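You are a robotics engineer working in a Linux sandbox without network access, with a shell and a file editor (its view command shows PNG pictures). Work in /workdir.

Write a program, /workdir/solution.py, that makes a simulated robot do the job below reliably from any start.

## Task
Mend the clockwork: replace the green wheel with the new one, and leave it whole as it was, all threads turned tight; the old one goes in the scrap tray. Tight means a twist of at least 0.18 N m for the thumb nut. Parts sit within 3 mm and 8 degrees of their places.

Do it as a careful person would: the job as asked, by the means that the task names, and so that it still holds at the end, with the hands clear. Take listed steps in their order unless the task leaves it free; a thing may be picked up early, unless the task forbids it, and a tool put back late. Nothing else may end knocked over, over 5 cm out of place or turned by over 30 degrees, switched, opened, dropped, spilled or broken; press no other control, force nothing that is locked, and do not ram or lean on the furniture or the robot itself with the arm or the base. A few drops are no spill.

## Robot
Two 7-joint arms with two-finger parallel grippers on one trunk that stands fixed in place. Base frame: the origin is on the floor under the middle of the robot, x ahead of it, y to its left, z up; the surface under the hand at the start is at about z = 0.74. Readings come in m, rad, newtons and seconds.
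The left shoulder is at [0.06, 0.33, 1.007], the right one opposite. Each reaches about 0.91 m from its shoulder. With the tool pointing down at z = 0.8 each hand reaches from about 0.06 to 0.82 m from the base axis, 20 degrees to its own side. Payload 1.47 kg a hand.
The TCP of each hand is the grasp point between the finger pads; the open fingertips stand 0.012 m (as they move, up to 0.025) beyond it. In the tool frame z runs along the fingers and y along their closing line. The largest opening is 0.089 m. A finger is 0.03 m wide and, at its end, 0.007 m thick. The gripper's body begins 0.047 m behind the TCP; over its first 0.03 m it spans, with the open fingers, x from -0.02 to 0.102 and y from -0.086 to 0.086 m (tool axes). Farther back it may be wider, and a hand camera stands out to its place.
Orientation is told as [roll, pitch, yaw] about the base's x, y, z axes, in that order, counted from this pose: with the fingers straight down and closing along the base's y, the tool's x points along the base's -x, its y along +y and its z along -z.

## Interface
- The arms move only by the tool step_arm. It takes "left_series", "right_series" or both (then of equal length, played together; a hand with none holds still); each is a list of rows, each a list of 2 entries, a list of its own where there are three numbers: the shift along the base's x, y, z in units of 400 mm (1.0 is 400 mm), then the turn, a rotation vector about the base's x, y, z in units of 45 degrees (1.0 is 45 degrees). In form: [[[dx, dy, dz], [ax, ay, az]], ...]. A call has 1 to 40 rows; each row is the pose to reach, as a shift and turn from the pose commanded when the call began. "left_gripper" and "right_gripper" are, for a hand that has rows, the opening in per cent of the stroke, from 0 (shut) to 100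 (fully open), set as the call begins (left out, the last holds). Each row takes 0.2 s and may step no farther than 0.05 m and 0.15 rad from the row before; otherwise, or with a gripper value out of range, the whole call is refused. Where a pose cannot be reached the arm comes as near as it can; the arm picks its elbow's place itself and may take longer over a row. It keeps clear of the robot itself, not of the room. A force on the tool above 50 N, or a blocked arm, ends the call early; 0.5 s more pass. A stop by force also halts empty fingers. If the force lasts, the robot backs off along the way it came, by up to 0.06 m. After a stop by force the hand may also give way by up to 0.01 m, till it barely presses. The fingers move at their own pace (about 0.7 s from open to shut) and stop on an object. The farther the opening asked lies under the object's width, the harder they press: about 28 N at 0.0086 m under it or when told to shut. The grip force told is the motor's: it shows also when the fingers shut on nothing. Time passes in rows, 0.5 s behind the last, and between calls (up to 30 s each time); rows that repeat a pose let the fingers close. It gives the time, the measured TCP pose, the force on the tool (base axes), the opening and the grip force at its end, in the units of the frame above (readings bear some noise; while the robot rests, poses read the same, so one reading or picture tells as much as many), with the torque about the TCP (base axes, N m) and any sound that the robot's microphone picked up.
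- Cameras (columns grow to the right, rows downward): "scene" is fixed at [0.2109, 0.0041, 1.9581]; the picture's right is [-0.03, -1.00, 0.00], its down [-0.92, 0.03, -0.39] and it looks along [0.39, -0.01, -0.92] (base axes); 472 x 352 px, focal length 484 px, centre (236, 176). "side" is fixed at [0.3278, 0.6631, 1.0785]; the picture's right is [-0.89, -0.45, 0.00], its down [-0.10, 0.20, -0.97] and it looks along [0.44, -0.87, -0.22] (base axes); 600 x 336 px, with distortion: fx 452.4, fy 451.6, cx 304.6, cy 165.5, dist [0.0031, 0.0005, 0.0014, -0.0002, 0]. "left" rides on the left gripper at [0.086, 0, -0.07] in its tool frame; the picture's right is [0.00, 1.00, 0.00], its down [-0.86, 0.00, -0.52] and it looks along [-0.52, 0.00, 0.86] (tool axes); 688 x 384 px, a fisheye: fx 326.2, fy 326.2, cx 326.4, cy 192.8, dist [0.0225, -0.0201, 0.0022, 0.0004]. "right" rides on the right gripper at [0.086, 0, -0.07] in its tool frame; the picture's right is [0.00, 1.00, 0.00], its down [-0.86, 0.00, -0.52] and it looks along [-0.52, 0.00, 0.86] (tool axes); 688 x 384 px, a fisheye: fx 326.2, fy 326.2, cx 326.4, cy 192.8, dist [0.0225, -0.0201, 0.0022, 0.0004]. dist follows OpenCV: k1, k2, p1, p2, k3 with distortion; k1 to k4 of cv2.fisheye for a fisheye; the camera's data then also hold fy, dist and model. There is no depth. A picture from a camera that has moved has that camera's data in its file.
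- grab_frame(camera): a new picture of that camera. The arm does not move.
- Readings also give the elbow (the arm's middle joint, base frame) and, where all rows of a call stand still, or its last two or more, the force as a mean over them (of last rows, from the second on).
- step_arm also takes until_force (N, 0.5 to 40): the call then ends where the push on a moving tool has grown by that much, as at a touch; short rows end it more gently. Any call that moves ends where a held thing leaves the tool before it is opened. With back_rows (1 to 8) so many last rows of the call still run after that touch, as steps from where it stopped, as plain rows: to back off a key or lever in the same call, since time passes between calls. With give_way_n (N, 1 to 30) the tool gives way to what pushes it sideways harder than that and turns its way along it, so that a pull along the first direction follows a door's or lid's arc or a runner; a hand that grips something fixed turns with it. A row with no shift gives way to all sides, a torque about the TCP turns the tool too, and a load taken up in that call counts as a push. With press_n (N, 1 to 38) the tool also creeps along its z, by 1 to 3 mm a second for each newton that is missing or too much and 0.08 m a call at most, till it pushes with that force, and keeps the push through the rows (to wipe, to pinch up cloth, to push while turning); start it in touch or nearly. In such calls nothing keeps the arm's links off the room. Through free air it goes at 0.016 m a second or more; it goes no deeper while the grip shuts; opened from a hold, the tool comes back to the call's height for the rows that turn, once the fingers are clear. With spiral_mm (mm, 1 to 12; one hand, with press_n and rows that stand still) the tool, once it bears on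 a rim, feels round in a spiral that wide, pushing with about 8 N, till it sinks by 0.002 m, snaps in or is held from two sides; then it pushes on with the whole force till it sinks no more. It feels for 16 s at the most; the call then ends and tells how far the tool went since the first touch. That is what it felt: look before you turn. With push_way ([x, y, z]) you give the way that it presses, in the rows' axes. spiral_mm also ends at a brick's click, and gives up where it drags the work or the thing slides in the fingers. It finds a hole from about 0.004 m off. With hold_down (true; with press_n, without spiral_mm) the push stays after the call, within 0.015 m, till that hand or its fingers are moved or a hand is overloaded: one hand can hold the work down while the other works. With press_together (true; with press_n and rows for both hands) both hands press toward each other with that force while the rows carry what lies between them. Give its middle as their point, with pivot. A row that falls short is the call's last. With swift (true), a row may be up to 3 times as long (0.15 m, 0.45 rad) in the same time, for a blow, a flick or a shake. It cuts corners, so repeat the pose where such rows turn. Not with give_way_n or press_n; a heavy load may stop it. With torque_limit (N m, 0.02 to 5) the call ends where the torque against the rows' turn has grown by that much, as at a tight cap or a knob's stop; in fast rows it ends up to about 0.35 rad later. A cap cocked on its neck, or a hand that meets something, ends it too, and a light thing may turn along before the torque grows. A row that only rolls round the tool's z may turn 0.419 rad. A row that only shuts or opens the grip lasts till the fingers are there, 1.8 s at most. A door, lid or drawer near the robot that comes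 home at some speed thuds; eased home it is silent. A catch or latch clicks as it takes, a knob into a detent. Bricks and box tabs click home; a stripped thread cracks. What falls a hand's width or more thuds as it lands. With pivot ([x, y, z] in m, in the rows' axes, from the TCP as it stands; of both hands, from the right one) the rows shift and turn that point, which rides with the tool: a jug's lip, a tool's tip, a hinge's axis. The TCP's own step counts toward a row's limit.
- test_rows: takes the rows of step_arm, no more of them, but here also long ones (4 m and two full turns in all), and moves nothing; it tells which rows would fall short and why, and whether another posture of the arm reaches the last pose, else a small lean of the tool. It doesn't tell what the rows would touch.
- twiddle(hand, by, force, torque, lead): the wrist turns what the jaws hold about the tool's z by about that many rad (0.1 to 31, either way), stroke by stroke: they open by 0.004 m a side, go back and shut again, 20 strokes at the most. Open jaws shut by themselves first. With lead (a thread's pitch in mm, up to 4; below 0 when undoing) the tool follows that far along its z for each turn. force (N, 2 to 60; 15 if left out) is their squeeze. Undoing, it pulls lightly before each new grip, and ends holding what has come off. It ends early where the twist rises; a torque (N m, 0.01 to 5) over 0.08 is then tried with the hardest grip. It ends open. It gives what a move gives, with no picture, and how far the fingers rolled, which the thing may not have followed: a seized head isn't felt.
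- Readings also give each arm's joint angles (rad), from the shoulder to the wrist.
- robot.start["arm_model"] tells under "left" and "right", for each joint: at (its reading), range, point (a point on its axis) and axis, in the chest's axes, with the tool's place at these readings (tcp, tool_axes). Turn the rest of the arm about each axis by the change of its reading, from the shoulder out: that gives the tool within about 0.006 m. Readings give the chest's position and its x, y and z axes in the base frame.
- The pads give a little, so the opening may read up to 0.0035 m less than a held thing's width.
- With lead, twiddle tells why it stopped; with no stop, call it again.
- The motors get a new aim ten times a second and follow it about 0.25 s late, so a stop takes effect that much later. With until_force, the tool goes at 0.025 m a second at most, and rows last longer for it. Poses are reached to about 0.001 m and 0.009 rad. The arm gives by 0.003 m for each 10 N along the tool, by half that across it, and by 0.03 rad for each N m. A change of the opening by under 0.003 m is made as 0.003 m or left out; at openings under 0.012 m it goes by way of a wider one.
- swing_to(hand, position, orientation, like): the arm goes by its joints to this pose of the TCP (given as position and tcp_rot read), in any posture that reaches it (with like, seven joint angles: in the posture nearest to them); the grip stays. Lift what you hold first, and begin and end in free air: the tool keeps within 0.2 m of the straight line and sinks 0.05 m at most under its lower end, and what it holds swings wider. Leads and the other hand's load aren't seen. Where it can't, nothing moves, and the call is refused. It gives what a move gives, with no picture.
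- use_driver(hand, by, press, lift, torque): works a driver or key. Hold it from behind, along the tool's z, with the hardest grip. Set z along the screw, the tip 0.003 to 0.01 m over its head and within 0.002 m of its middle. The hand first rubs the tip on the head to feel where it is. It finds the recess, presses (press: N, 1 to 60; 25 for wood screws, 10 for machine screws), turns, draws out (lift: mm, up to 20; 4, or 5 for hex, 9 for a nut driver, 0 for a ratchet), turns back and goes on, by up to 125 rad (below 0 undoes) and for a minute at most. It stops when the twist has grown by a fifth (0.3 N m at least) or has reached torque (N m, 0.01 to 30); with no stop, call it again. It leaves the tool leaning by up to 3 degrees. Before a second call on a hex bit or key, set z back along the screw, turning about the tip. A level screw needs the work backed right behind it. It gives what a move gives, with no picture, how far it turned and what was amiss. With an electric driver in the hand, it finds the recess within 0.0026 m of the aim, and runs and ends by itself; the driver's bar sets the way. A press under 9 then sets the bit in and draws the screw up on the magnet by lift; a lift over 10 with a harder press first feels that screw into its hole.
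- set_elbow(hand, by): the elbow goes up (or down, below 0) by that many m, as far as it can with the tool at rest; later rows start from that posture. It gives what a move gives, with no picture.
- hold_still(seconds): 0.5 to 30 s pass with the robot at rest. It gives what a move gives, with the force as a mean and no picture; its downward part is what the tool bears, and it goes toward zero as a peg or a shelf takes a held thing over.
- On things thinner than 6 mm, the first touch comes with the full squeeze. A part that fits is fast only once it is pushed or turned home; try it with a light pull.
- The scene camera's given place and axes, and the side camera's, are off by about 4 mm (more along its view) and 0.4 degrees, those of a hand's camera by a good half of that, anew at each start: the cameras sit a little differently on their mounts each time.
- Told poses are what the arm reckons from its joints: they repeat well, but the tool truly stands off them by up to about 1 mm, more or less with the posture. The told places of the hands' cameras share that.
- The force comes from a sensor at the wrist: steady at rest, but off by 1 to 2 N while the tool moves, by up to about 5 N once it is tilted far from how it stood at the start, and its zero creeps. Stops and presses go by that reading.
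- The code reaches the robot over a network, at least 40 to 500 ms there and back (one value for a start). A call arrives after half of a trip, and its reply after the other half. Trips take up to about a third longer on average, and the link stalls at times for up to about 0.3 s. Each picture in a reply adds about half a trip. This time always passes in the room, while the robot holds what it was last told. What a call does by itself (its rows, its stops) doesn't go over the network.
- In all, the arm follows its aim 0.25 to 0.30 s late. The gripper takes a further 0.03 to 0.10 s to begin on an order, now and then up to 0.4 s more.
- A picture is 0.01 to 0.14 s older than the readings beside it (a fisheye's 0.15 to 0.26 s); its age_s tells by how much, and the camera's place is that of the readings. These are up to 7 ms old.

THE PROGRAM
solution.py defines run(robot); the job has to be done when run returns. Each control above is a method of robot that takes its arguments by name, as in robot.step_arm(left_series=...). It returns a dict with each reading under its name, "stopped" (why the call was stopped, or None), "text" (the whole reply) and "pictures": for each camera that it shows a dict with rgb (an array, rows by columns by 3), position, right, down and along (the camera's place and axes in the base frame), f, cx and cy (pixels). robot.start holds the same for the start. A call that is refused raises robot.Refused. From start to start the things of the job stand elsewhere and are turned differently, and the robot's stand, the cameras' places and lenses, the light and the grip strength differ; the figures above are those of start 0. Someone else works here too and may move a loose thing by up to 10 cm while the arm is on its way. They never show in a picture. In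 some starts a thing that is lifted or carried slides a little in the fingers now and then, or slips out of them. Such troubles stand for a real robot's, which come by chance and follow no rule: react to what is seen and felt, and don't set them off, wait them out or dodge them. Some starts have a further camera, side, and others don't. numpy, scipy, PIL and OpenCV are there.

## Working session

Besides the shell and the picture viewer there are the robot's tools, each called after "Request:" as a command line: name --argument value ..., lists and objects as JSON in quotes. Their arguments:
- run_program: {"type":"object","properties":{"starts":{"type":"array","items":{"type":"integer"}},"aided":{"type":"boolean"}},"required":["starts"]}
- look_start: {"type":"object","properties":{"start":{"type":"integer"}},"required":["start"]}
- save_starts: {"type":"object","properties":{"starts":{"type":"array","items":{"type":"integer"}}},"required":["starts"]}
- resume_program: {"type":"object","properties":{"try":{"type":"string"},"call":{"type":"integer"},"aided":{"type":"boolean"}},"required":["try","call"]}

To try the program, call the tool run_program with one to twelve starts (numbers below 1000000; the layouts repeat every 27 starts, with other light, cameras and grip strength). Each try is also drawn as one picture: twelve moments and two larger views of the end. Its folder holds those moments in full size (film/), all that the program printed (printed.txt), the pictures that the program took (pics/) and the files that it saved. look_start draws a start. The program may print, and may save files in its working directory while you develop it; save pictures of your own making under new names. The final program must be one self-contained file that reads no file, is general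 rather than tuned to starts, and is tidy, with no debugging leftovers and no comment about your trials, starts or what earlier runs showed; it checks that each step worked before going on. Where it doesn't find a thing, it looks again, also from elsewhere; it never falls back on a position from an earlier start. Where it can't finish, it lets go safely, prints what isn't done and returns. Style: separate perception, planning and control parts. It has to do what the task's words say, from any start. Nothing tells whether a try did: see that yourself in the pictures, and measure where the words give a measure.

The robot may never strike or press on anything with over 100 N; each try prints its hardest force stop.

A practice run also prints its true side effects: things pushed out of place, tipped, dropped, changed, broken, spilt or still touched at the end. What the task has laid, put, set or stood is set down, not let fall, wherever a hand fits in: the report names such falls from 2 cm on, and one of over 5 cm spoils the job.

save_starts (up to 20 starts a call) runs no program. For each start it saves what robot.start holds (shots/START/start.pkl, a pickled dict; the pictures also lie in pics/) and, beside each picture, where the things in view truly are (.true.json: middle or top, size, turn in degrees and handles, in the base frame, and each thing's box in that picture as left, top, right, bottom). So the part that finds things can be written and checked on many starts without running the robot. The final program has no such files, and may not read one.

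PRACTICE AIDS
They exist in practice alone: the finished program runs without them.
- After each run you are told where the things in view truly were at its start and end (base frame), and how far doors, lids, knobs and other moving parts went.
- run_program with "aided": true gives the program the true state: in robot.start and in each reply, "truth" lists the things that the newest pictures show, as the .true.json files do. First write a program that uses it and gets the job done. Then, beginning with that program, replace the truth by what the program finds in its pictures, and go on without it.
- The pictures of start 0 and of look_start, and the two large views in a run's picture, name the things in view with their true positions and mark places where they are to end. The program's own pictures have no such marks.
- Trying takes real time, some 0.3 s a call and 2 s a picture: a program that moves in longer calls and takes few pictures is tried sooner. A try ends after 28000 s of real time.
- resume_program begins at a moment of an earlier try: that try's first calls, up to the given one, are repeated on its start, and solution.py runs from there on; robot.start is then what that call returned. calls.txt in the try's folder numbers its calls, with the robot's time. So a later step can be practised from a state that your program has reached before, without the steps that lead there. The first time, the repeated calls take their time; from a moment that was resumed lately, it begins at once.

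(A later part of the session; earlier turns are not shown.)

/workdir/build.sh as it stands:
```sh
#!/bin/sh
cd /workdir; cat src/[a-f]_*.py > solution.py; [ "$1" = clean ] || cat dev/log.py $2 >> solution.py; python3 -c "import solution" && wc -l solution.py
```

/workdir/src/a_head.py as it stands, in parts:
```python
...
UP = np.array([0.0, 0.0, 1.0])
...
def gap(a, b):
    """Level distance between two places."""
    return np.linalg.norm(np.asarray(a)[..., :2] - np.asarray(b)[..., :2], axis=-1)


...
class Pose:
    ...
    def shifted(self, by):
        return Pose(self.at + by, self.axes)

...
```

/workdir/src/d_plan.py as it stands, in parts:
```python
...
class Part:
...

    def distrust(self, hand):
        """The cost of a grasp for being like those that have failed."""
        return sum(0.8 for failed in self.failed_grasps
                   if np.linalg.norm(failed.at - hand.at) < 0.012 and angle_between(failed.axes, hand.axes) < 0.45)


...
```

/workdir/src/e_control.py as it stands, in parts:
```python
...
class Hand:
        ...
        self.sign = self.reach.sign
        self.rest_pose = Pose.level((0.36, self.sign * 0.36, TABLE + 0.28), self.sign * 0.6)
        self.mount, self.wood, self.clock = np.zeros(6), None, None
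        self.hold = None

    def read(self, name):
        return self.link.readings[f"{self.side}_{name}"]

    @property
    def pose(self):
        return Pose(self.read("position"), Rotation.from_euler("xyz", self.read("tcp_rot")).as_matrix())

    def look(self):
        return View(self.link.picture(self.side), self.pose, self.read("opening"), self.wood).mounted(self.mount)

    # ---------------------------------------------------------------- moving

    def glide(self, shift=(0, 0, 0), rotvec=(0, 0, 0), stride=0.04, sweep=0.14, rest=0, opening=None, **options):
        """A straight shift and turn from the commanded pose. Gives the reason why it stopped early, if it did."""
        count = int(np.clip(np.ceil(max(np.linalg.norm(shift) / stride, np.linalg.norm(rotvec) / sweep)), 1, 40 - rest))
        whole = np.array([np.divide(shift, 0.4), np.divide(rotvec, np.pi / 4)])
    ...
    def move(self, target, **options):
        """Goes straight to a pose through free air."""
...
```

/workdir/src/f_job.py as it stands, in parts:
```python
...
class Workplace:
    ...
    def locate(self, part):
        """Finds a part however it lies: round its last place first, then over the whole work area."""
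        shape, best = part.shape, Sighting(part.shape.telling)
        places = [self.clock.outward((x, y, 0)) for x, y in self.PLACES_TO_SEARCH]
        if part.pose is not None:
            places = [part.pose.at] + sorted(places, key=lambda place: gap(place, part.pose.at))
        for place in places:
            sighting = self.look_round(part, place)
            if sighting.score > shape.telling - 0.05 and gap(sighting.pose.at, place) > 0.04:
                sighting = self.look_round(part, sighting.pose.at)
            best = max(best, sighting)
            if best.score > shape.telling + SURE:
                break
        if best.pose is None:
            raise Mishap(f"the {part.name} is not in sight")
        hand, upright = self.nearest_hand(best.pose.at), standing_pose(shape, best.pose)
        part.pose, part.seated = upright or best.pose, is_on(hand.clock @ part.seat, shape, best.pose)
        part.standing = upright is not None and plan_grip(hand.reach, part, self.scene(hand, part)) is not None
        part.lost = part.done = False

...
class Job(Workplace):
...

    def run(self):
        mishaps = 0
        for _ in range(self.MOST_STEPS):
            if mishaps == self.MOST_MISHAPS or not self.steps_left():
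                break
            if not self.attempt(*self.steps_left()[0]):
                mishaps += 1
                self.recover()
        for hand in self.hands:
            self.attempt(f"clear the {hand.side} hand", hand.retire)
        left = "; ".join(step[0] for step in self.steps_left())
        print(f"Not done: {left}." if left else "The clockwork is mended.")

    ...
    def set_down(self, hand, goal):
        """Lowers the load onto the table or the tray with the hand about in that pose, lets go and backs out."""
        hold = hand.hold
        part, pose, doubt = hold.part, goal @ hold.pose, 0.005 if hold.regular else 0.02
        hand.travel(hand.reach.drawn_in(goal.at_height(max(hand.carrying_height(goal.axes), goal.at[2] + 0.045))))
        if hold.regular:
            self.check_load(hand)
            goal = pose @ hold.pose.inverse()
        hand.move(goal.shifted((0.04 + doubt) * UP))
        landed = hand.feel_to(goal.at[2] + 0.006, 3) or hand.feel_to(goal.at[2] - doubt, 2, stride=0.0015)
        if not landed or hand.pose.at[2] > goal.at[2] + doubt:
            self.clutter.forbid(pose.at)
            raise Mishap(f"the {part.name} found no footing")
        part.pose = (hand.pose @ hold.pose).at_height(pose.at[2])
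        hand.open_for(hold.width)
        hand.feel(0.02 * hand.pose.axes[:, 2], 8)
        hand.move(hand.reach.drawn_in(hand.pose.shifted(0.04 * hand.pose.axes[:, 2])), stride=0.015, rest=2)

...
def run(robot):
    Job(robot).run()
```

Request:
run_program --starts '[4,8,9,15]' --aided true

```text
start 4: the program crashed; ended at 220 s after 131 calls; force stops 0; side effects: none; picture: runs/017_start4/film.png
truly, at the start (base frame, m): spring barrel middle [0.605, 0.193, 0.786], turned -90.0 degrees; new wheel middle [0.513, 0.321, 0.76], turned 109.0 degrees; steel wheel middle [0.605, 0.121, 0.786], turned -90.0 degrees; clock bridge middle [0.605, 0.155, 0.817], turned -90.0 degrees; thumb nut middle [0.605, 0.236, 0.82], turned -90.0 degrees; thumb nut middle [0.605, 0.074, 0.82], turned -90.0 degrees; green wheel middle [0.605, 0.155, 0.786], turned -90.0 degrees; scrap tray inside top [0.66, -0.07, 0.744], turned -90.0 degrees; scrap tray middle [0.66, -0.07, 0.751], turned -90.0 degrees; clock frame middle [0.635, 0.155, 0.782], turned -90.0 degrees; wheel stand middle [0.577, 0.411, 0.756], turned -57.0 degrees
truly, at the end (base frame, m): spring barrel middle [0.605, 0.193, 0.786], turned -90.0 degrees; new wheel middle [0.513, 0.321, 0.76], turned 109.0 degrees; steel wheel middle [0.605, 0.121, 0.786], turned -90.0 degrees; clock bridge middle [0.605, 0.155, 0.817], turned -90.0 degrees; thumb nut middle [0.467, 0.186, 0.747], turned 26.0 degrees; thumb nut middle [0.605, 0.074, 0.82], turned -90.0 degrees; green wheel middle [0.605, 0.155, 0.786], turned -90.0 degrees; scrap tray inside top [0.66, -0.07, 0.744], turned -90.0 degrees; wheel stand middle [0.577, 0.411, 0.756], turned -57.0 degrees; yellow plug middle [0.469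, 0.572, 0.747], turned 180.0 degrees; green plug middle [0.419, 0.617, 0.747], turned 180.0 degrees; blue plug middle [0.524, 0.567, 0.747], turned 180.0 degrees; clock frame middle [0.635, 0.155, 0.782], turned -90.0 degrees; red plug middle [0.574, 0.627, 0.747], turned 180.0 degrees
3.58 740.  ] T[0.66, -0.07, 0.751] y-90 tilt0
  46.8 #33 == find the new wheel
  62.3 #45   v16 find new wheel round [575.02 354.56] score 0.56 [512.   320.91 761.04] tilt0 T[0.513, 0.321, 0.76] y109 tilt0 5s
  80.5 #57   v20 find new wheel round [512.19 320.94] score 0.56 [512.15 320.69 761.03] tilt0 T[0.513, 0.321, 0.76] y109 tilt0 4s
  80.5 #57   located new wheel standing
  80.5 #57 == take off the left thumb nut
  94.8 #63   v22 clock [-0.51 -0.23 -0.38] 0.2 q0.99 n67
  94.8 #63   v22 rise 0.82 q0.96
 106.3 #73   grip left left thumb nut [604.7 234.6 841.1] op 0.026 gf 28.5 F [0.4, -1.0, 1.2] j 
 180.3 #107   feel l to 851.2 got 851.5 False xy err [0.24 0.09] F [-0.1, 0.0, -0.3] M [0.01, -0.02, 0.0]
 180.3 #107   off at [604.2 235.3 851.5]
 181.3 #108   spot [494.42 229.95 768.08] p0 r0 y41 part tilt 0 clutter 0.028 0s
 187.3 #112   v23 held [ -1.53   0.46 -11.46] d [-1.53  0.46  1.62] [ 0.05 -3.67  0.  ] tilt0 q0.96 n70 [492.75 229.43 843.85] T[0.495, 0.231, 0.843] y27 tilt0
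 192.3 #115   feel l to 761.5 got 771.5 True xy err  F [-0.1, -0.2, 0.1] M [0.03, 0.03, 0.01]
Could not take off the left thumb nut yet: the left thumb nut found no footing.
 198.9 #117   spot [465.69 185.78 766.45] p0 r0 y41 part tilt 0 clutter 0.029 0s
 200.5 #119   v24 held [ -1.86   0.14 -14.72] d [-1.86  0.14 -1.64] [-0.4  -0.12 -0.  ] tilt0 q0.98 n70 [463.72 184.75 839.6 ] T[0.466, 0.186, 0.838] y26 tilt0
 206.0 #122   feel l to 764.7 got 771.2 True xy err  F [0.0, -0.2, 0.0] M [0.02, -0.03, 0.0]
 210.8 #126   v25 confirm True agree 1.08 share 1.00 [1.02 1.1  0.08] T[0.467, 0.186, 0.747] y26 tilt0
Traceback (most recent call last):
  File "solution.py", line 1873, in run
    _run(robot)
    ~~~~^^^^^^^
  File "solution.py", line 1779, in run
    Job(robot).run()
    ~~~~~~~~~~~~~~^^
  File "solution.py", line 1484, in run
    if mishaps == self.MOST_MISHAPS or not self.steps_left():
                                           ~~~~~~~~~~~~~~~^^
  File "solution.py", line 1471, in steps_left
    steps = [("find the clock", self.locate_clock)] * self.clock_moved + [("find the scrap tray", self.locate_tray)] * (self.tray is None)
            ~~~~~~~~~~~~~~~~~~~~~~~~~~~~~~~~~~~~~~~~^~~~~~~~~~~~~~~~~~
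TypeError: can't multiply sequence by non-int of type 'numpy.bool'

start 8: the program crashed; ended at 246 s after 131 calls; force stops 0; side effects: none; picture: runs/017_start8/film.png
truly, at the start (base frame, m): spring barrel middle [0.705, 0.193, 0.786], turned -90.0 degrees; new wheel middle [0.605, 0.073, 0.76], turned -14.0 degrees; steel wheel middle [0.705, 0.121, 0.786], turned -90.0 degrees; clock bridge middle [0.705, 0.155, 0.817], turned -90.0 degrees; thumb nut middle [0.705, 0.236, 0.82], turned -90.0 degrees; thumb nut middle [0.705, 0.074, 0.82], turned -90.0 degrees; green wheel middle [0.705, 0.155, 0.786], turned -90.0 degrees; scrap tray inside top [0.76, -0.07, 0.744], turned -90.0 degrees; clock frame middle [0.735, 0.155, 0.782], turned -90.0 degrees; wheel stand middle [0.72, 0.365, 0.756], turned -90.0 degrees; scrap tray middle [0.76, -0.07, 0.751], turned -90.0 degrees
truly, at the end (base frame, m): spring barrel middle [0.705, 0.193, 0.786], turned -90.0 degrees; new wheel middle [0.605, 0.073, 0.76], turned -14.0 degrees; steel wheel middle [0.705, 0.121, 0.786], turned -90.0 degrees; clock bridge middle [0.705, 0.155, 0.817], turned -90.0 degrees; thumb nut middle [0.596, 0.231, 0.747], turned 56.0 degrees; thumb nut middle [0.705, 0.074, 0.82], turned -90.0 degrees; green wheel middle [0.705, 0.155, 0.786], turned -90.0 degrees; scrap tray inside top [0.76, -0.07, 0.744], turned -90.0 degrees; clock frame middle [0.735, 0.155, 0.782], turned -90.0 degrees; wheel stand middle [0.72, 0.365, 0.756], turned -90.0 degrees; blue plug middle [0.624, 0.567, 0.747], turned -180.0 degrees; yellow plug middle [0.569, 0.572, 0.747], turned -180.0 degrees; scrap tray middle [0.76, -0.07, 0.751], turned -90.0 degrees; green plug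 middle [0.519, 0.617, 0.747], turned -180.0 degrees; clock leaflet middle [1.028, 0.142, 0.873], turned -89.0 degrees
6 [-0.46 -1.35 -4.28 -3.43 -3.52 -2.19]
  38.3 #27   calib [705.23 154.16 739.98] 0.0007 q0.91 [-1.91  2.85  0.57 -1.68  1.05  7.81]
  44.0 #30 == find the scrap tray
  44.0 #31   v11 tray [756.67 -63.79 740.  ] T[0.76, -0.07, 0.751] y-90 tilt0
  47.5 #33   v12 tray [759.67 -72.79 740.  ] T[0.76, -0.07, 0.751] y-90 tilt0
  47.5 #33 == find the new wheel
  64.3 #45   v16 find new wheel round [676.36 353.81] score 0.28 [715.94 266.24 796.58] tilt71 T[0.605, 0.073, 0.76] y-14 tilt0 50s
 108.9 #57   v20 find new wheel round [575.77 184.15] score 0.53 [605.68  72.11 761.35] tilt1 T[0.605, 0.073, 0.76] y-14 tilt0 4s
 126.7 #69   v24 find new wheel round [605.65  72.52] score 0.57 [605.26  71.97 760.91] tilt0 T[0.605, 0.073, 0.76] y-14 tilt0 5s
 126.7 #69   located new wheel standing
 126.7 #69 == take off the left thumb nut
 140.9 #75   v26 clock [ 0.28 -0.4   0.13] 0.6 q0.96 n71
 140.9 #75   v26 rise 0.91 q0.89
 152.7 #85   grip left left thumb nut [705.4 234.8 841. ] op 0.026 gf 27.4 F [-1.8, -0.4, -0.1] j 
 227.8 #119   feel l to 852.2 got 852.1 False xy err [0.07 0.44] F [-0.3, -0.4, -0.7] M [0.04, -0.05, 0.01]
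 227.8 #119   off at [706.2 234.8 852.1]
 228.9 #120   spot [595.92 229.09 768.08] p0 r0 y36 part tilt 0 clutter 0.017 0s
 235.2 #124   v27 held [ -1.57  -0.39 -12.29] d [-1.57 -0.39  0.79] [-0.17 -2.51 -0.  ] tilt0 q0.96 n74 [593.95 227.68 843.31] T[0.594, 0.229, 0.842] y56 tilt0
 240.9 #127   feel l to 762.3 got 768.0 True xy err  F [-0.1, -0.5, -0.4] M [0.08, -0.06, 0.0]
 245.5 #131   v28 confirm True agree 1.07 share 1.00 [0.13 0.05 0.04] T[0.596, 0.231, 0.747] y56 tilt0
Traceback (most recent call last):
  File "solution.py", line 1873, in run
    _run(robot)
    ~~~~^^^^^^^
  File "solution.py", line 1779, in run
    Job(robot).run()
    ~~~~~~~~~~~~~~^^
  File "solution.py", line 1484, in run
    if mishaps == self.MOST_MISHAPS or not self.steps_left():
                                           ~~~~~~~~~~~~~~~^^
  File "solution.py", line 1471, in steps_left
    steps = [("find the clock", self.locate_clock)] * self.clock_moved + [("find the scrap tray", self.locate_tray)] * (self.tray is None)
            ~~~~~~~~~~~~~~~~~~~~~~~~~~~~~~~~~~~~~~~~^~~~~~~~~~~~~~~~~~
TypeError: can't multiply sequence by non-int of type 'numpy.bool'

start 9: the program crashed; ended at 224 s after 107 calls; force stops 0; side effects: none; picture: runs/017_start9/film.png
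truly, at the start (base frame, m): spring barrel middle [0.605, 0.093, 0.786], turned -90.0 degrees; new wheel middle [0.562, 0.222, 0.76], turned -3.0 degrees; steel wheel middle [0.605, 0.021, 0.786], turned -90.0 degrees; clock bridge middle [0.605, 0.055, 0.817], turned -90.0 degrees; thumb nut middle [0.605, 0.136, 0.82], turned -90.0 degrees; thumb nut middle [0.605, -0.026, 0.82], turned -90.0 degrees; green wheel middle [0.605, 0.055, 0.786], turned -90.0 degrees; scrap tray inside top [0.66, -0.17, 0.744], turned -90.0 degrees; scrap tray middle [0.66, -0.17, 0.751], turned -90.0 degrees; clock frame middle [0.635, 0.055, 0.782], turned -90.0 degrees; wheel stand middle [0.626, 0.316, 0.756], turned -53.0 degrees; yellow plug middle [0.469, 0.472, 0.747], turned 180.0 degrees; blue plug middle [0.524, 0.467, 0.747], turned 180.0 degrees; green plug middle [0.419, 0.517, 0.747], turned 180.0 degrees
truly, at the end (base frame, m): spring barrel middle [0.605, 0.093, 0.786], turned -90.0 degrees; new wheel middle [0.562, 0.222, 0.76], turned -3.0 degrees; steel wheel middle [0.605, 0.021, 0.786], turned -90.0 degrees; clock bridge middle [0.605, 0.055, 0.817], turned -90.0 degrees; thumb nut middle [0.496, 0.13, 0.747], turned 7.0 degrees; thumb nut middle [0.605, -0.026, 0.82], turned -90.0 degrees; green wheel middle [0.605, 0.055, 0.786], turned -90.0 degrees; scrap tray inside top [0.66, -0.17, 0.744], turned -90.0 degrees; clock frame middle [0.635, 0.055, 0.782], turned -90.0 degrees; wheel stand middle [0.626, 0.316, 0.756], turned -53.0 degrees; blue plug middle [0.524, 0.467, 0.747], turned 180.0 degrees; yellow plug middle [0.469, 0.472, 0.747], turned 180.0 degrees; scrap tray middle [0.66, -0.17, 0.751], turned -90.0 degrees; clock leaflet middle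 [0.897, 0.062, 0.873], turned -106.0 degrees; green plug middle [0.419, 0.517, 0.747], turned 180.0 degrees; red plug middle [0.574, 0.527, 0.747], turned 180.0 degrees
   0.0 #0 == find the clock
  22.8 #14   calib [605.53  54.67 740.  ] 0.0026 q0.96 [ 0.9   0.06  1.63 -1.84  0.03 -1.12]
  48.8 #27   calib [605.05  55.78 740.03] 0.0019 q0.93 [-0.86 -3.68  5.84 -4.76 -0.86 -1.32]
  55.7 #30 == find the scrap tray
  55.7 #31   v11 tray [ 671.53 -180.83  740.  ] T[0.66, -0.17, 0.751] y-90 tilt0
  60.9 #33   v12 tray [ 662.53 -170.33  740.  ] T[0.66, -0.17, 0.751] y-90 tilt0
  60.9 #33 == find the new wheel
  81.8 #45   v16 find new wheel round [575.   254.59] score 0.57 [562.07 221.62 760.9 ] tilt0 T[0.562, 0.222, 0.76] y-3 tilt0 5s
  81.8 #45   located new wheel standing
  81.8 #45 == take off the left thumb nut
  99.3 #51   v18 clock [ 0.54  0.17 -0.08] 0.4 q0.96 n69
  99.3 #51   v18 rise 1.10 q0.99
 115.0 #61   grip left left thumb nut [605.1 135.8 840.7] op 0.026 gf 27.9 F [-1.9, 0.8, 1.1] j 
 201.5 #95   feel l to 851.5 got 852.0 False xy err [-0.37 -0.73] F [0.6, -0.4, -0.1] M [0.07, 0.1, 0.0]
 201.5 #95   off at [605.4 135.1 852. ]
 202.9 #96   spot [495.32 129.38 768.08] p0 r0 y36 part tilt 0 clutter 0.015 0s
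 210.0 #100   v19 held [ -1.65  -0.27 -12.02] d [-1.65 -0.27  1.06] [-0.23 -5.42 -0.  ] tilt0 q0.97 n75 [494.48 127.88 843.28] T[0.495, 0.129, 0.842] y7 tilt0
 217.5 #103   feel l to 762.0 got 768.4 True xy err  F [-0.1, -0.5, 0.8] M [0.09, 0.0, 0.01]
 222.8 #107   v20 confirm True agree 1.05 share 1.00 [1.19 0.5  0.09] T[0.496, 0.13, 0.747] y7 tilt0
Traceback (most recent call last):
  File "solution.py", line 1873, in run
    _run(robot)
    ~~~~^^^^^^^
  File "solution.py", line 1779, in run
    Job(robot).run()
    ~~~~~~~~~~~~~~^^
  File "solution.py", line 1484, in run
    if mishaps == self.MOST_MISHAPS or not self.steps_left():
                                           ~~~~~~~~~~~~~~~^^
  File "solution.py", line 1471, in steps_left
    steps = [("find the clock", self.locate_clock)] * self.clock_moved + [("find the scrap tray", self.locate_tray)] * (self.tray is None)
            ~~~~~~~~~~~~~~~~~~~~~~~~~~~~~~~~~~~~~~~~^~~~~~~~~~~~~~~~~~
TypeError: can't multiply sequence by non-int of type 'numpy.bool'

start 15: the program crashed; ended at 208 s after 107 calls; force stops 0; side effects: none; picture: runs/017_start15/film.png
truly, at the start (base frame, m): spring barrel middle [0.655, 0.143, 0.786], turned -90.0 degrees; new wheel middle [0.602, 0.281, 0.76], turned 79.0 degrees; steel wheel middle [0.655, 0.071, 0.786], turned -90.0 degrees; clock bridge middle [0.655, 0.105, 0.817], turned -90.0 degrees; thumb nut middle [0.655, 0.186, 0.82], turned -90.0 degrees; thumb nut middle [0.655, 0.024, 0.82], turned -90.0 degrees; green wheel middle [0.655, 0.105, 0.786], turned -90.0 degrees; scrap tray inside top [0.71, -0.12, 0.744], turned -90.0 degrees; yellow plug middle [0.519, 0.522, 0.747], turned -180.0 degrees; wheel stand middle [0.696, 0.275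, 0.756], turned -88.0 degrees
truly, at the end (base frame, m): spring barrel middle [0.655, 0.143, 0.786], turned -90.0 degrees; new wheel middle [0.602, 0.281, 0.76], turned 79.0 degrees; steel wheel middle [0.655, 0.071, 0.786], turned -90.0 degrees; clock bridge middle [0.655, 0.105, 0.817], turned -90.0 degrees; thumb nut middle [0.547, 0.182, 0.747], turned 41.0 degrees; thumb nut middle [0.655, 0.024, 0.82], turned -90.0 degrees; green wheel middle [0.655, 0.105, 0.786], turned -90.0 degrees; scrap tray inside top [0.71, -0.12, 0.744], turned -90.0 degrees; clock frame middle [0.685, 0.105, 0.782], turned -90.0 degrees; wheel stand middle [0.696, 0.275, 0.756], turned -88.0 degrees; blue plug middle [0.574, 0.517, 0.747], turned -180.0 degrees; yellow plug middle [0.519, 0.522, 0.747], turned -180.0 degrees; scrap tray middle [0.71, -0.12, 0.751], turned -90.0 degrees; green plug middle [0.469, 0.567, 0.747], turned -180.0 degrees; clock leaflet middle [0.964, 0.04, 0.873], turned -87.0 degrees
   0.0 #0 == find the clock
  20.1 #14   calib [655.42 105.1  740.01] -0.0049 q0.94 [ 2.69 -2.48  0.17 -2.95  0.98  0.33]
  44.2 #27   calib [655.54 104.98 740.  ] -0.0014 q0.95 [-1.9  -1.03 -3.57 -3.35 -1.82  2.37]
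  50.6 #30 == find the scrap tray
  50.6 #31   v11 tray None T[0.71, -0.12, 0.751] y-90 tilt0
  55.0 #33   v12 tray [ 711.93 -123.65  740.  ] T[0.71, -0.12, 0.751] y-90 tilt0
  55.0 #33 == find the new wheel
  74.6 #45   v16 find new wheel round [626.41 305.24] score 0.56 [601.55 280.86 761.1 ] tilt0 T[0.602, 0.281, 0.76] y79 tilt0 4s
  74.6 #45   located new wheel standing
  74.6 #45 == take off the left thumb nut
  90.8 #51   v18 clock [-0.3   0.56 -0.19] 0.1 q0.89 n73
  90.8 #51   v18 rise 0.57 q0.98
 104.9 #61   grip left left thumb nut [655.4 186.5 841.5] op 0.026 gf 27.6 F [0.0, -0.3, -0.1] j 
 187.3 #95   feel l to 852.4 got 852.4 False xy err [-0.23 -0.08] F [0.0, 0.3, -0.1] M [-0.04, 0.02, 0.01]
 187.3 #95   off at [655.2 186.6 852.4]
 188.6 #96   spot [545.78 180.64 768.08] p0 r0 y46 part tilt 0 clutter 0.021 0s
 195.4 #100   v19 held [ -1.73  -0.23 -12.92] d [-1.73 -0.23  0.16] [-0.57 -1.87 -0.  ] tilt0 q0.95 n72 [544.79 178.33 842.78] T[0.546, 0.179, 0.842] y41 tilt0
 202.1 #103   feel l to 762.9 got 768.8 True xy err  F [-0.1, 0.1, 0.1] M [-0.01, 0.0, 0.01]
 207.4 #107   v20 confirm True agree 1.05 share 1.00 [0.88 0.66 0.05] T[0.547, 0.182, 0.747] y41 tilt0
Traceback (most recent call last):
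  File "solution.py", line 1873, in run
    _run(robot)
    ~~~~^^^^^^^
  File "solution.py", line 1779, in run
    Job(robot).run()
    ~~~~~~~~~~~~~~^^
  File "solution.py", line 1484, in run
    if mishaps == self.MOST_MISHAPS or not self.steps_left():
                                           ~~~~~~~~~~~~~~~^^
  File "solution.py", line 1471, in steps_left
    steps = [("find the clock", self.locate_clock)] * self.clock_moved + [("find the scrap tray", self.locate_tray)] * (self.tray is None)
            ~~~~~~~~~~~~~~~~~~~~~~~~~~~~~~~~~~~~~~~~^~~~~~~~~~~~~~~~~~
TypeError: can't multiply sequence by non-int of type 'numpy.bool'
```

```bash
cd /workdir && python3 - <<'EOF'
p='/workdir/src/f_job.py'; s=open(p).read()
old=s[s.index('        steps = [("find the clock", self.locate_clock)] *'):s.index('    def run(self):')]
s=s.replace(old,'''        parts, green = self.parts, self.green
        steps = [(self.clock_moved, "find the clock", self.locate_clock), (self.tray is None, "find the scrap tray", self.locate_tray)]
        steps += [(part.lost, f"find the {part.name}", self.locate, part) for part in parts]
        steps += [(part.fallen, f"stand the {part.name} up", self.rescue, part) for part in parts]
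        steps += [(green.seated and part.seated, f"take off the {part.name}", self.lay_aside, part) for part in parts if part is not green]
        steps += [(not green.done, "put the green wheel in the scrap tray", self.scrap, green)]
        steps += [(not part.done, f"fit the {part.name}", self.install, part) for part in self.assembly]
        steps += [(not self.inspected, "see that the green wheel is still in the scrap tray", self.inspect)]
        return [step for is_due, *step in steps if is_due]

''')
s=s.replace('''0.005 if hold.regular else 0.02''','''0.01 if hold.regular else 0.02''')
s=s.replace('''hand.move(goal.shifted((0.04 + doubt) * UP))''','''hand.move(goal.shifted((0.035 + doubt) * UP))''')
s=s.replace("gap(sighting.pose.at, place) > 0.04","gap(sighting.pose.at, place) > 0.05")
open(p,'w').write(s)
p='/workdir/src/d_plan.py'; s=open(p).read()
s=s.replace('''    def distrust(self, hand):''','''    @property
    def fallen(self):
        return not (self.lost or self.seated or self.standing or self.done)

    def distrust(self, hand):''')
open(p,'w').write(s)
EOF
./build.sh; pip list 2>/dev/null | grep -i -E "flake|lint|ruff"
```

```text
1878 solution.py
```

Request:
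run_program --starts '[4,8,9,15,16,17]' --aided true

```text
start 4: the program ran to its end; ended at 1121 s after 688 calls; force stops 0; side effects: none; picture: runs/018_start4/film.png
truly, at the start (base frame, m): spring barrel middle [0.605, 0.193, 0.786], turned -90.0 degrees; new wheel middle [0.513, 0.321, 0.76], turned 109.0 degrees; steel wheel middle [0.605, 0.121, 0.786], turned -90.0 degrees; clock bridge middle [0.605, 0.155, 0.817], turned -90.0 degrees; thumb nut middle [0.605, 0.236, 0.82], turned -90.0 degrees; thumb nut middle [0.605, 0.074, 0.82], turned -90.0 degrees; green wheel middle [0.605, 0.155, 0.786], turned -90.0 degrees; scrap tray inside top [0.66, -0.07, 0.744], turned -90.0 degrees; scrap tray middle [0.66, -0.07, 0.751], turned -90.0 degrees; clock frame middle [0.635, 0.155, 0.782], turned -90.0 degrees; wheel stand middle [0.577, 0.411, 0.756], turned -57.0 degrees
truly, at the end (base frame, m): spring barrel middle [0.605, 0.193, 0.786], turned -90.0 degrees; new wheel middle [0.605, 0.155, 0.786], turned 110.0 degrees; steel wheel middle [0.605, 0.121, 0.786], turned -41.0 degrees; clock bridge middle [0.604, 0.156, 0.817], turned -90.0 degrees; thumb nut middle [0.604, 0.236, 0.82], turned 56.0 degrees; thumb nut middle [0.605, 0.074, 0.82], turned 58.0 degrees; green wheel middle [0.66, -0.074, 0.764], turned -81.0 degrees; scrap tray inside top [0.66, -0.07, 0.744], turned -90.0 degrees; wheel stand middle [0.577, 0.411, 0.756], turned -57.0 degrees; yellow plug middle [0.469, 0.572, 0.747], turned 180.0 degrees; blue plug middle [0.524, 0.567, 0.747], turned 180.0 degrees; clock frame middle [0.635, 0.155, 0.782], turned -90.0 degrees; red plug middle [0.574, 0.627, 0.747], turned 180.0 degrees
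                                                                                                                                                                                                                                                                                                                                                                                                                                                                                                                                                                                                                                                                                                                                                                                                                                                                                                                                                                                                                                                                                                                                                                                                                                                                                                                                                                                                                                                                                                                                                                                                                                                                                                                                                                                                                                                                                                                                                                                                                                                                                                                                                                                                                                                                                                                                                                                                                                                                                                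                                                                                                  .

start 8: the program ran to its end; ended at 944 s after 527 calls; force stops 0; side effects: none; picture: runs/018_start8/film.png
truly, at the start (base frame, m): spring barrel middle [0.705, 0.193, 0.786], turned -90.0 degrees; new wheel middle [0.605, 0.073, 0.76], turned -14.0 degrees; steel wheel middle [0.705, 0.121, 0.786], turned -90.0 degrees; clock bridge middle [0.705, 0.155, 0.817], turned -90.0 degrees; thumb nut middle [0.705, 0.236, 0.82], turned -90.0 degrees; thumb nut middle [0.705, 0.074, 0.82], turned -90.0 degrees; green wheel middle [0.705, 0.155, 0.786], turned -90.0 degrees; scrap tray inside top [0.76, -0.07, 0.744], turned -90.0 degrees; clock frame middle [0.735, 0.155, 0.782], turned -90.0 degrees; wheel stand middle [0.72, 0.365, 0.756], turned -90.0 degrees; scrap tray middle [0.76, -0.07, 0.751], turned -90.0 degrees
truly, at the end (base frame, m): spring barrel middle [0.705, 0.193, 0.786], turned -90.0 degrees; new wheel middle [0.705, 0.155, 0.786], turned -20.0 degrees; steel wheel middle [0.704, 0.121, 0.786], turned -91.0 degrees; clock bridge middle [0.705, 0.155, 0.817], turned -91.0 degrees; thumb nut middle [0.705, 0.236, 0.82], turned 108.0 degrees; thumb nut middle [0.705, 0.074, 0.82], turned 68.0 degrees; green wheel middle [0.752, -0.079, 0.764], turned -90.0 degrees; scrap tray inside top [0.76, -0.07, 0.744], turned -90.0 degrees
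                                                                                                                                                                                                                                                                                                                                                                                                                                                                                                                                                                                                                                                                                                                                                                                                                                                                                                                                                                                                                                                                                                                                                                                                                                                                                                                                                                                                                                                                                                                                                                                                                                                                                                                                                                                                                                                                                                                                                                                                                                                                                                                                                                                                                                                                                                                                                                                                                                                                                                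                                                                                                  .

start 9: the program ran to its end; ended at 994 s after 488 calls; force stops 0; side effects: none; picture: runs/018_start9/film.png
truly, at the start (base frame, m): spring barrel middle [0.605, 0.093, 0.786], turned -90.0 degrees; new wheel middle [0.562, 0.222, 0.76], turned -3.0 degrees; steel wheel middle [0.605, 0.021, 0.786], turned -90.0 degrees; clock bridge middle [0.605, 0.055, 0.817], turned -90.0 degrees; thumb nut middle [0.605, 0.136, 0.82], turned -90.0 degrees; thumb nut middle [0.605, -0.026, 0.82], turned -90.0 degrees; green wheel middle [0.605, 0.055, 0.786], turned -90.0 degrees; scrap tray inside top [0.66, -0.17, 0.744], turned -90.0 degrees; scrap tray middle [0.66, -0.17, 0.751], turned -90.0 degrees; clock frame middle [0.635, 0.055, 0.782], turned -90.0 degrees; wheel stand middle [0.626, 0.316, 0.756], turned -53.0 degrees; yellow plug middle [0.469, 0.472, 0.747], turned 180.0 degrees; blue plug middle [0.524, 0.467, 0.747], turned 180.0 degrees; green plug middle [0.419, 0.517, 0.747], turned 180.0 degrees
truly, at the end (base frame, m): spring barrel middle [0.605, 0.093, 0.786], turned -90.0 degrees; new wheel middle [0.605, 0.055, 0.786], turned 7.0 degrees; steel wheel middle [0.605, 0.021, 0.786], turned -86.0 degrees; clock bridge middle [0.606, 0.055, 0.817], turned -90.0 degrees; thumb nut middle [0.605, 0.136, 0.82], turned 25.0 degrees; thumb nut middle [0.605, -0.026, 0.82], turned 72.0 degrees; green wheel middle [0.661, -0.173, 0.764], turned -90.0 degrees; scrap tray inside top [0.66, -0.17, 0.744], turned -90.0 degrees; yellow plug middle [0.469, 0.472, 0.747], turned 180.0 degrees; green plug middle [0.419, 0.517,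 0.747], turned 180.0 degrees; blue plug middle [0.524, 0.467, 0.747], turned 180.0 degrees; wheel stand middle [0.626, 0.316, 0.756], turned -53.0 degrees; red plug middle [0.574, 0.527, 0.747], turned 180.0 degrees; scrap tray middle [0.66, -0.17, 0.751], turned -90.0 degrees
                                                                                                                                                                                                                                                                                                                                                                                                                                                                                                                                                                                                                                                                                                                                                                                                                                                                                                                                                                                                                                                                                                                                                                                                                                                                                                                                                                                                                                                                                                                                                                                                                                                                                                                                                                                                                                                                                                                                                                                                                                                                                                                                                                                                         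                                                                                                                                                                                                                                                                                                                                                                                         .

start 15: the program ran to its end; ended at 1088 s after 575 calls; force stops 0; side effects: none; picture: runs/018_start15/film.png
truly, at the start (base frame, m): spring barrel middle [0.655, 0.143, 0.786], turned -90.0 degrees; new wheel middle [0.602, 0.281, 0.76], turned 79.0 degrees; steel wheel middle [0.655, 0.071, 0.786], turned -90.0 degrees; clock bridge middle [0.655, 0.105, 0.817], turned -90.0 degrees; thumb nut middle [0.655, 0.186, 0.82], turned -90.0 degrees; thumb nut middle [0.655, 0.024, 0.82], turned -90.0 degrees; green wheel middle [0.655, 0.105, 0.786], turned -90.0 degrees; scrap tray inside top [0.71, -0.12, 0.744], turned -90.0 degrees; yellow plug middle [0.519, 0.522, 0.747], turned -180.0 degrees; wheel stand middle [0.696, 0.275, 0.756], turned -88.0 degrees
truly, at the end (base frame, m): spring barrel middle [0.655, 0.143, 0.786], turned -90.0 degrees; new wheel middle [0.655, 0.105, 0.786], turned 78.0 degrees; steel wheel middle [0.655, 0.071, 0.786], turned -85.0 degrees; clock bridge middle [0.655, 0.105, 0.817], turned -90.0 degrees; thumb nut middle [0.655, 0.186, 0.82], turned 63.0 degrees; thumb nut middle [0.655, 0.024, 0.82], turned 79.0 degrees; green wheel middle [0.711, -0.123, 0.764], turned -87.0 degrees; scrap tray inside top [0.71, -0.12, 0.744], turned -90.0 degrees; blue plug middle [0.574, 0.517, 0.747], turned -180.0 degrees; wheel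 stand middle [0.696, 0.275, 0.756], turned -88.0 degrees
                                                                                                                                                                                                                                                                                                                                                                                                                                                                                                                                                                                                                                                                                                                                                                                                                                                                                                                                                                                                                                                                                                                                                                                                                                                                                                                                                                                                                                                                                                                                                                                                                                                                                                                                                                                                                                                                                                                                                                                                                                                                                                                                                                                                                                                                                                                                                                                                                                      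                                                                                                                                                            .

start 16: the program ran to its end; ended at 903 s after 577 calls; force stops 0; side effects: none; picture: runs/018_start16/film.png
truly, at the start (base frame, m): spring barrel middle [0.605, 0.093, 0.786], turned -90.0 degrees; new wheel middle [0.681, 0.309, 0.772], turned 64.0 degrees; steel wheel middle [0.605, 0.021, 0.786], turned -90.0 degrees; clock bridge middle [0.605, 0.055, 0.817], turned -90.0 degrees; thumb nut middle [0.605, 0.136, 0.82], turned -90.0 degrees; thumb nut middle [0.605, -0.026, 0.82], turned -90.0 degrees; green wheel middle [0.605, 0.055, 0.786], turned -90.0 degrees; scrap tray inside top [0.66, -0.17, 0.744], turned -90.0 degrees; scrap tray middle [0.66, -0.17, 0.751], turned -90.0 degrees; yellow plug middle [0.469, 0.472, 0.747], turned 180.0 degrees; clock frame middle [0.635, 0.055, 0.782], turned -90.0 degrees; blue plug middle [0.524, 0.467, 0.747], turned 180.0 degrees
truly, at the end (base frame, m): spring barrel middle [0.605, 0.093, 0.786], turned -90.0 degrees; new wheel middle [0.605, 0.055, 0.786], turned 66.0 degrees; steel wheel middle [0.605, 0.021, 0.786], turned -91.0 degrees; clock bridge middle [0.605, 0.055, 0.817], turned -90.0 degrees; thumb nut middle [0.605, 0.136, 0.82], turned 35.0 degrees; thumb nut middle [0.605, -0.026, 0.82], turned 74.0 degrees; green wheel middle [0.661, -0.174, 0.764], turned -84.0 degrees; scrap tray inside top [0.66, -0.17, 0.744], turned -90.0 degrees; yellow plug middle [0.469, 0.472, 0.747], turned 180.0 degrees; green plug middle [0.419, 0.517, 0.747], turned 180.0 degrees; blue plug middle [0.524, 0.467, 0.747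], turned 180.0 degrees; red plug middle [0.574, 0.527, 0.747], turned 180.0 degrees; wheel stand middle [0.691, 0.304, 0.756], turned -55.0 degrees; scrap tray middle [0.66, -0.17, 0.751], turned -90.0 degrees
                                                                                                                                                                                                                                                                                                                                                                                                                                                                                                                                                                                                                                                                                                                                                                                                                                                                                                                                                                                                                                                                                                                                                                                                                                                                                                                                                                                                                                                                                                                                                                                                                                                                                                                                                                                                                                                                                                                                                                                                                                                                                                                                                                                                                                                                             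                                                                                                                                                                                                                                                                                                                     .

start 17: the program ran to its end; ended at 1084 s after 654 calls; force stops 0; side effects: none; picture: runs/018_start17/film.png
truly, at the start (base frame, m): spring barrel middle [0.655, -0.007, 0.786], turned -90.0 degrees; new wheel middle [0.544, 0.017, 0.76], turned -134.0 degrees; steel wheel middle [0.655, -0.079, 0.786], turned -90.0 degrees; clock bridge middle [0.655, -0.045, 0.817], turned -90.0 degrees; thumb nut middle [0.655, 0.036, 0.82], turned -90.0 degrees; thumb nut middle [0.655, -0.126, 0.82], turned -90.0 degrees; green wheel middle [0.655, -0.045, 0.786], turned -90.0 degrees; scrap tray inside top [0.71, -0.27, 0.744], turned -90.0 degrees; wheel stand middle [0.67, 0.165, 0.756], turned -90.0 degrees; yellow plug middle [0.519, 0.372, 0.747], turned 180.0 degrees; blue plug middle [0.574, 0.367, 0.747], turned 180.0 degrees; green plug middle [0.469, 0.417, 0.747], turned 180.0 degrees; clock frame middle [0.685, -0.045, 0.782], turned -90.0 degrees; scrap tray middle [0.71, -0.27, 0.751], turned -90.0 degrees
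truly, at the end (base frame, m): spring barrel middle [0.655, -0.007, 0.786], turned -90.0 degrees; new wheel middle [0.655, -0.046, 0.786], turned -134.0 degrees; steel wheel middle [0.655, -0.079, 0.786], turned -76.0 degrees; clock bridge middle [0.656, -0.045, 0.817], turned -90.0 degrees; thumb nut middle [0.655, 0.036, 0.82], turned -30.0 degrees; thumb nut middle [0.655, -0.126, 0.82], turned -164.0 degrees; green wheel middle [0.71, -0.272, 0.764], turned -90.0 degrees; scrap tray inside top [0.71, -0.27, 0.744], turned -90.0 degrees; green plug middle [0.469, 0.417, 0.747], turned 180.0 degrees; yellow plug middle [0.519, 0.372, 0.747], turned 180.0 degrees; blue plug middle [0.574, 0.367, 0.747], turned 180.0 degrees; red plug middle [0.624, 0.427, 0.747], turned 180.0 degrees
                                                                                                                                                                                                                                                                                                                                                                                                                                                                                                                                                                                                                                                                                                                                                                                                                                                                                                                                                                                                                                                                                                                                                                                                                                                                                                                                                                                                                                                                                                                                                                                                                                                                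                                                                                                                                                                                                                                                                                                                                                                                                                                                                                                                                                                                                                                                                                                                                                                                                                                                                                                                                  .
```

```bash
cd /workdir && for s in 4 8 9 15 16 17; do echo "--- $s"; grep -E "Could not|Not done|mended|located|find .* round|plan |SOUND|stop: step|stand the|spot.*p-?[1-9]|confirm False" runs/018_start$s/printed.txt | cut -c1-190; done
```

```text
--- 4
  62.4 #45   v16 find new wheel round [575.19 354.63] score 0.57 [512.03 320.54 761.3 ] tilt0 T[0.513, 0.321, 0.76] y109 tilt0 5s
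  80.8 #57   v20 find new wheel round [512.22 320.6 ] score 0.57 [511.96 320.71 761.28] tilt0 T[0.513, 0.321, 0.76] y109 tilt0 5s
  80.8 #57   located new wheel standing
 523.1 #334    stop: step_arm stopped in row 8 (left hand): the held thing left the tool; the commanded pose is now the measured one
Could not fit the steel wheel yet: the steel wheel slipped.
 546.0 #351   v53 find steel wheel round [484.2 156.9] score 0.40 [503.99 138.99 756.92] tilt60 T[0.505, 0.139, 0.756] y-66 tilt60 54s
 589.2 #363   v57 find steel wheel round [474.21 185.21] score 0.32 [629.56 156.48 817.94] tilt31 T[0.505, 0.139, 0.756] y-66 tilt60 53s
 633.2 #375   v61 find steel wheel round [640.22 157.3 ] score 0.45 [503.96 139.04 757.39] tilt59 T[0.505, 0.139, 0.756] y-66 tilt60 5s
 633.2 #375   located steel wheel fallen
 633.2 #375 == stand the steel wheel up
 633.2 #375   plan 1 cost 0.68 w45 room6 p0 r-1 y136 after 4 mid [-4.  0.  8.] 2s
 633.2 #375   plan -1 cost 0.72 w45 room6 p0 r-1 y136 after 4 mid [-4.  0.  8.] 2s
 673.9 #395   spot [420.96 147.47 773.94] p-54 r0 y151 part tilt 4 clutter 0.033 0s
Could not find the steel wheel yet: the left hand did not get to its goal (out of reach).
 730.1 #433   v71 find steel wheel round [434.82 139.79] score 0.52 [432.62 140.14 760.54] tilt1 T[0.434, 0.14, 0.76] y-40 tilt0 4s
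 730.1 #433   located steel wheel standing
The clockwork is mended.
--- 8
  64.2 #45   v16 find new wheel round [676.38 353.77] score 0.33 [737.42 260.47 790.3 ] tilt71 T[0.605, 0.073, 0.76] y-14 tilt0 52s
 108.7 #57   v20 find new wheel round [737.24 241.03] score 0.29 [705.86 154.11 786.25] tilt3 T[0.605, 0.073, 0.76] y-14 tilt0 63s
 153.3 #69   v24 find new wheel round [575.75 184.14] score 0.52 [605.56  71.85 761.46] tilt1 T[0.605, 0.073, 0.76] y-14 tilt0 4s
 171.4 #81   v28 find new wheel round [605.34  72.44] score 0.58 [605.36  71.76 761.04] tilt0 T[0.605, 0.073, 0.76] y-14 tilt0 5s
 171.4 #81   located new wheel standing
The clockwork is mended.
--- 9
  81.6 #45   v16 find new wheel round [574.9  254.58] score 0.57 [562.   221.6  761.05] tilt0 T[0.562, 0.222, 0.76] y-3 tilt0 5s
  81.6 #45   located new wheel standing
The clockwork is mended.
--- 15
  74.2 #45   v16 find new wheel round [626.43 305.08] score 0.55 [601.52 280.7  761.31] tilt0 T[0.602, 0.281, 0.76] y79 tilt0 5s
  74.2 #45   located new wheel standing
The clockwork is mended.
--- 16
  61.2 #45   v16 find new wheel round [575.36 255.82] score 0.47 [681.31 309.67 772.93] tilt0 T[0.681, 0.309, 0.772] y64 tilt0 4s
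  78.8 #57   v20 find new wheel round [681.04 309.56] score 0.49 [681.15 309.69 772.91] tilt0 T[0.681, 0.309, 0.772] y64 tilt0 5s
  78.8 #57   located new wheel standing
 356.4 #217    stop: step_arm stopped in row 12 (left hand): the held thing left the tool; the commanded pose is now the measured one
Could not take off the steel wheel yet: the steel wheel slipped.
 377.6 #233   v38 find steel wheel round [605.4  22.4] score 0.52 [605.1   22.15 786.51] tilt0 T[0.605, 0.021, 0.786] y-90 tilt0 1s
 377.6 #233   located steel wheel seated
 437.9 #275    stop: step_arm stopped in row 9 (right hand): the held thing left the tool; the commanded pose is now the measured one
Could not put the green wheel in the scrap tray yet: the green wheel slipped.
 462.0 #292   v48 find green wheel round [604.7  54.5] score 0.52 [605.14  55.92 786.5 ] tilt0 T[0.605, 0.055, 0.786] y-90 tilt0 1s
 462.0 #292   located green wheel seated
The clockwork is mended.
--- 17
  67.3 #46   v16 find new wheel round [626.76 155.37] score 0.42 [544.67  16.12 760.68] tilt1 T[0.544, 0.017, 0.76] y-134 tilt0 53s
 112.9 #58   v20 find new wheel round [544.83  16.46] score 0.57 [544.63  16.11 760.31] tilt0 T[0.544, 0.017, 0.76] y-134 tilt0 5s
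 112.9 #58   located new wheel standing
 329.1 #170    SOUND {'heard': 'thud'}
 329.1 #170    stop: step_arm stopped in row 5 (right hand): the held thing left the tool; the commanded pose is now the measured one
Could not take off the right thumb nut yet: the right thumb nut slipped.
 352.0 #187   v30 find left thumb nut round [ 545.2 -119.8] score 0.62 [556.03 -81.94 753.17] tilt90 T[0.555, -0.082, 0.753] y-148 tilt90 2s
 352.0 #187   located right thumb nut fallen
 352.0 #187 == stand the right thumb nut up
 352.0 #187   plan 1 cost 0.67 w26 room6 p-24 r1 y122 after 36 mid [ 1.71 -0.    4.  ] 1s
 352.0 #187   plan -1 cost 0.64 w26 room6 p0 r-1 y-58 after 35 mid [6.5  0.   8.02] 1s
 386.4 #206   spot [496.7  -64.42 766.82] p-54 r0 y-147 part tilt 34 clutter 0.033 0s
 420.7 #229   v37 find left thumb nut round [508.63 -57.95] score 0.91 [500.   -69.47 747.65] tilt1 T[0.499, -0.07, 0.747] y-159 tilt0 2s
 420.7 #229   located right thumb nut standing
 686.2 #429    stop: step_arm stopped in row 6 (left hand): the held thing left the tool; the commanded pose is now the measured one
Could not fit the left thumb nut yet: the left thumb nut slipped.
 710.9 #446   v64 find left thumb nut round [557.6 106.8] score 0.92 [561.56 106.33 747.61] tilt1 T[0.561, 0.107, 0.747] y77 tilt0 2s
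 710.9 #446   located left thumb nut standing
 865.3 #528    stop: step_arm stopped in row 5 (right hand): the held thing left the tool; the commanded pose is now the measured one
Could not fit the right thumb nut yet: the right thumb nut slipped.
 890.1 #545   v72 find left thumb nut round [499.3 -69.6] score 0.90 [505.25 -71.55 747.77] tilt1 T[0.504, -0.072, 0.747] y-157 tilt0 2s
 890.1 #545   located right thumb nut standing
Could not fit the right thumb nut yet: the fingers did not close on the right thumb nut.
 936.4 #577   v77 find left thumb nut round [505.05 -71.78] score 0.91 [454.33 -18.73 748.  ] tilt1 T[0.453, -0.019, 0.747] y-152 tilt0 2s
 951.9 #589   v81 find left thumb nut round [454.43 -18.86] score 0.92 [453.88 -18.81 747.47] tilt1 T[0.453, -0.019, 0.747] y-152 tilt0 2s
 951.9 #589   located right thumb nut standing
The clockwork is mended.
```

```bash
cd /workdir && sed -n '/stand the steel wheel up/,/located steel wheel standing/p' runs/018_start4/printed.txt | cut -c1-220; grep -n -E "^(39[5-9]|40[0-9]|41[0-9])" runs/018_start4/calls.txt | cut -c1-260; head -3 runs/018_start4/calls.txt | cut -c1-300; grep -h twist runs/018_start4/printed.txt | cut -c1-250
```

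```text
 633.2 #375 == stand the steel wheel up
 633.2 #375   plan 1 cost 0.68 w45 room6 p0 r-1 y136 after 4 mid [-4.  0.  8.] 2s
 633.2 #375   plan -1 cost 0.72 w45 room6 p0 r-1 y136 after 4 mid [-4.  0.  8.] 2s
 652.6 #382   v63 confirm True agree 0.54 share 1.00 [ 0.07 -0.18 -0.94] T[0.505, 0.139, 0.756] y-66 tilt60
 666.2 #392   grip left steel wheel [505.8 136.9 777. ] op 0.0453 gf 27.7 F [0.2, -0.3, 1.9] j 
 673.9 #395   v64 held [-15.23   0.    -8.69] d [0. 0. 0.] [0. 0. 0.] tilt59 q0.41 n192 [503.94 139.61 851.6 ] T[0.505, 0.139, 0.85] y-66 tilt59
 673.9 #395   spot [420.96 147.47 773.94] p-54 r0 y151 part tilt 4 clutter 0.033 0s
 683.9 #400   feel l to 753.9 got 774.6 True xy err  F [0.5, 0.0, -0.1] M [-0.02, 0.03, -0.03]
 688.5 #403 == find the steel wheel
Could not find the steel wheel yet: the left hand did not get to its goal (out of reach).
 718.6 #422 == find the steel wheel
 730.1 #433   v71 find steel wheel round [434.82 139.79] score 0.52 [432.62 140.14 760.54] tilt1 T[0.434, 0.14, 0.76] y-40 tilt0 4s
 730.1 #433   located steel wheel standing
395:395 674.0 s grab_frame
396:396 675.4 s step_arm
397:397 677.9 s step_arm
398:398 678.9 s step_arm
399:399 682.1 s step_arm
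400:400 683.9 s step_arm
401:401 685.0 s step_arm
402:402 686.8 s step_arm
403:403 688.5 s step_arm
404:404 690.4 s step_arm
405:405 692.5 s step_arm
406:406 694.3 s step_arm
407:407 696.0 s step_arm
408:408 696.0 s grab_frame
409:409 697.5 s step_arm
410:410 698.8 s step_arm
411:411 698.9 s grab_frame
412:412 700.4 s step_arm
413:413 701.6 s step_arm
414:414 701.7 s grab_frame
415:415 702.8 s step_arm
416:416 703.6 s step_arm
417:417 705.0 s step_arm
418:418 707.3 s step_arm
419:419 710.1 s step_arm
1 1.6 s swing_to
2 4.0 s swing_to
3 4.1 s grab_frame
 959.0 #590    stop: twiddle the twist at the wrist rose to the torque asked for
 959.0 #590   twist True z 840.9  {'fingers rolled': 0.175, 'strokes': 2}
1103.6 #679    stop: twiddle the twist at the wrist rose to the torque asked for
1103.6 #679   twist True z 841.4  {'fingers rolled': 0.297, 'strokes': 2}
```

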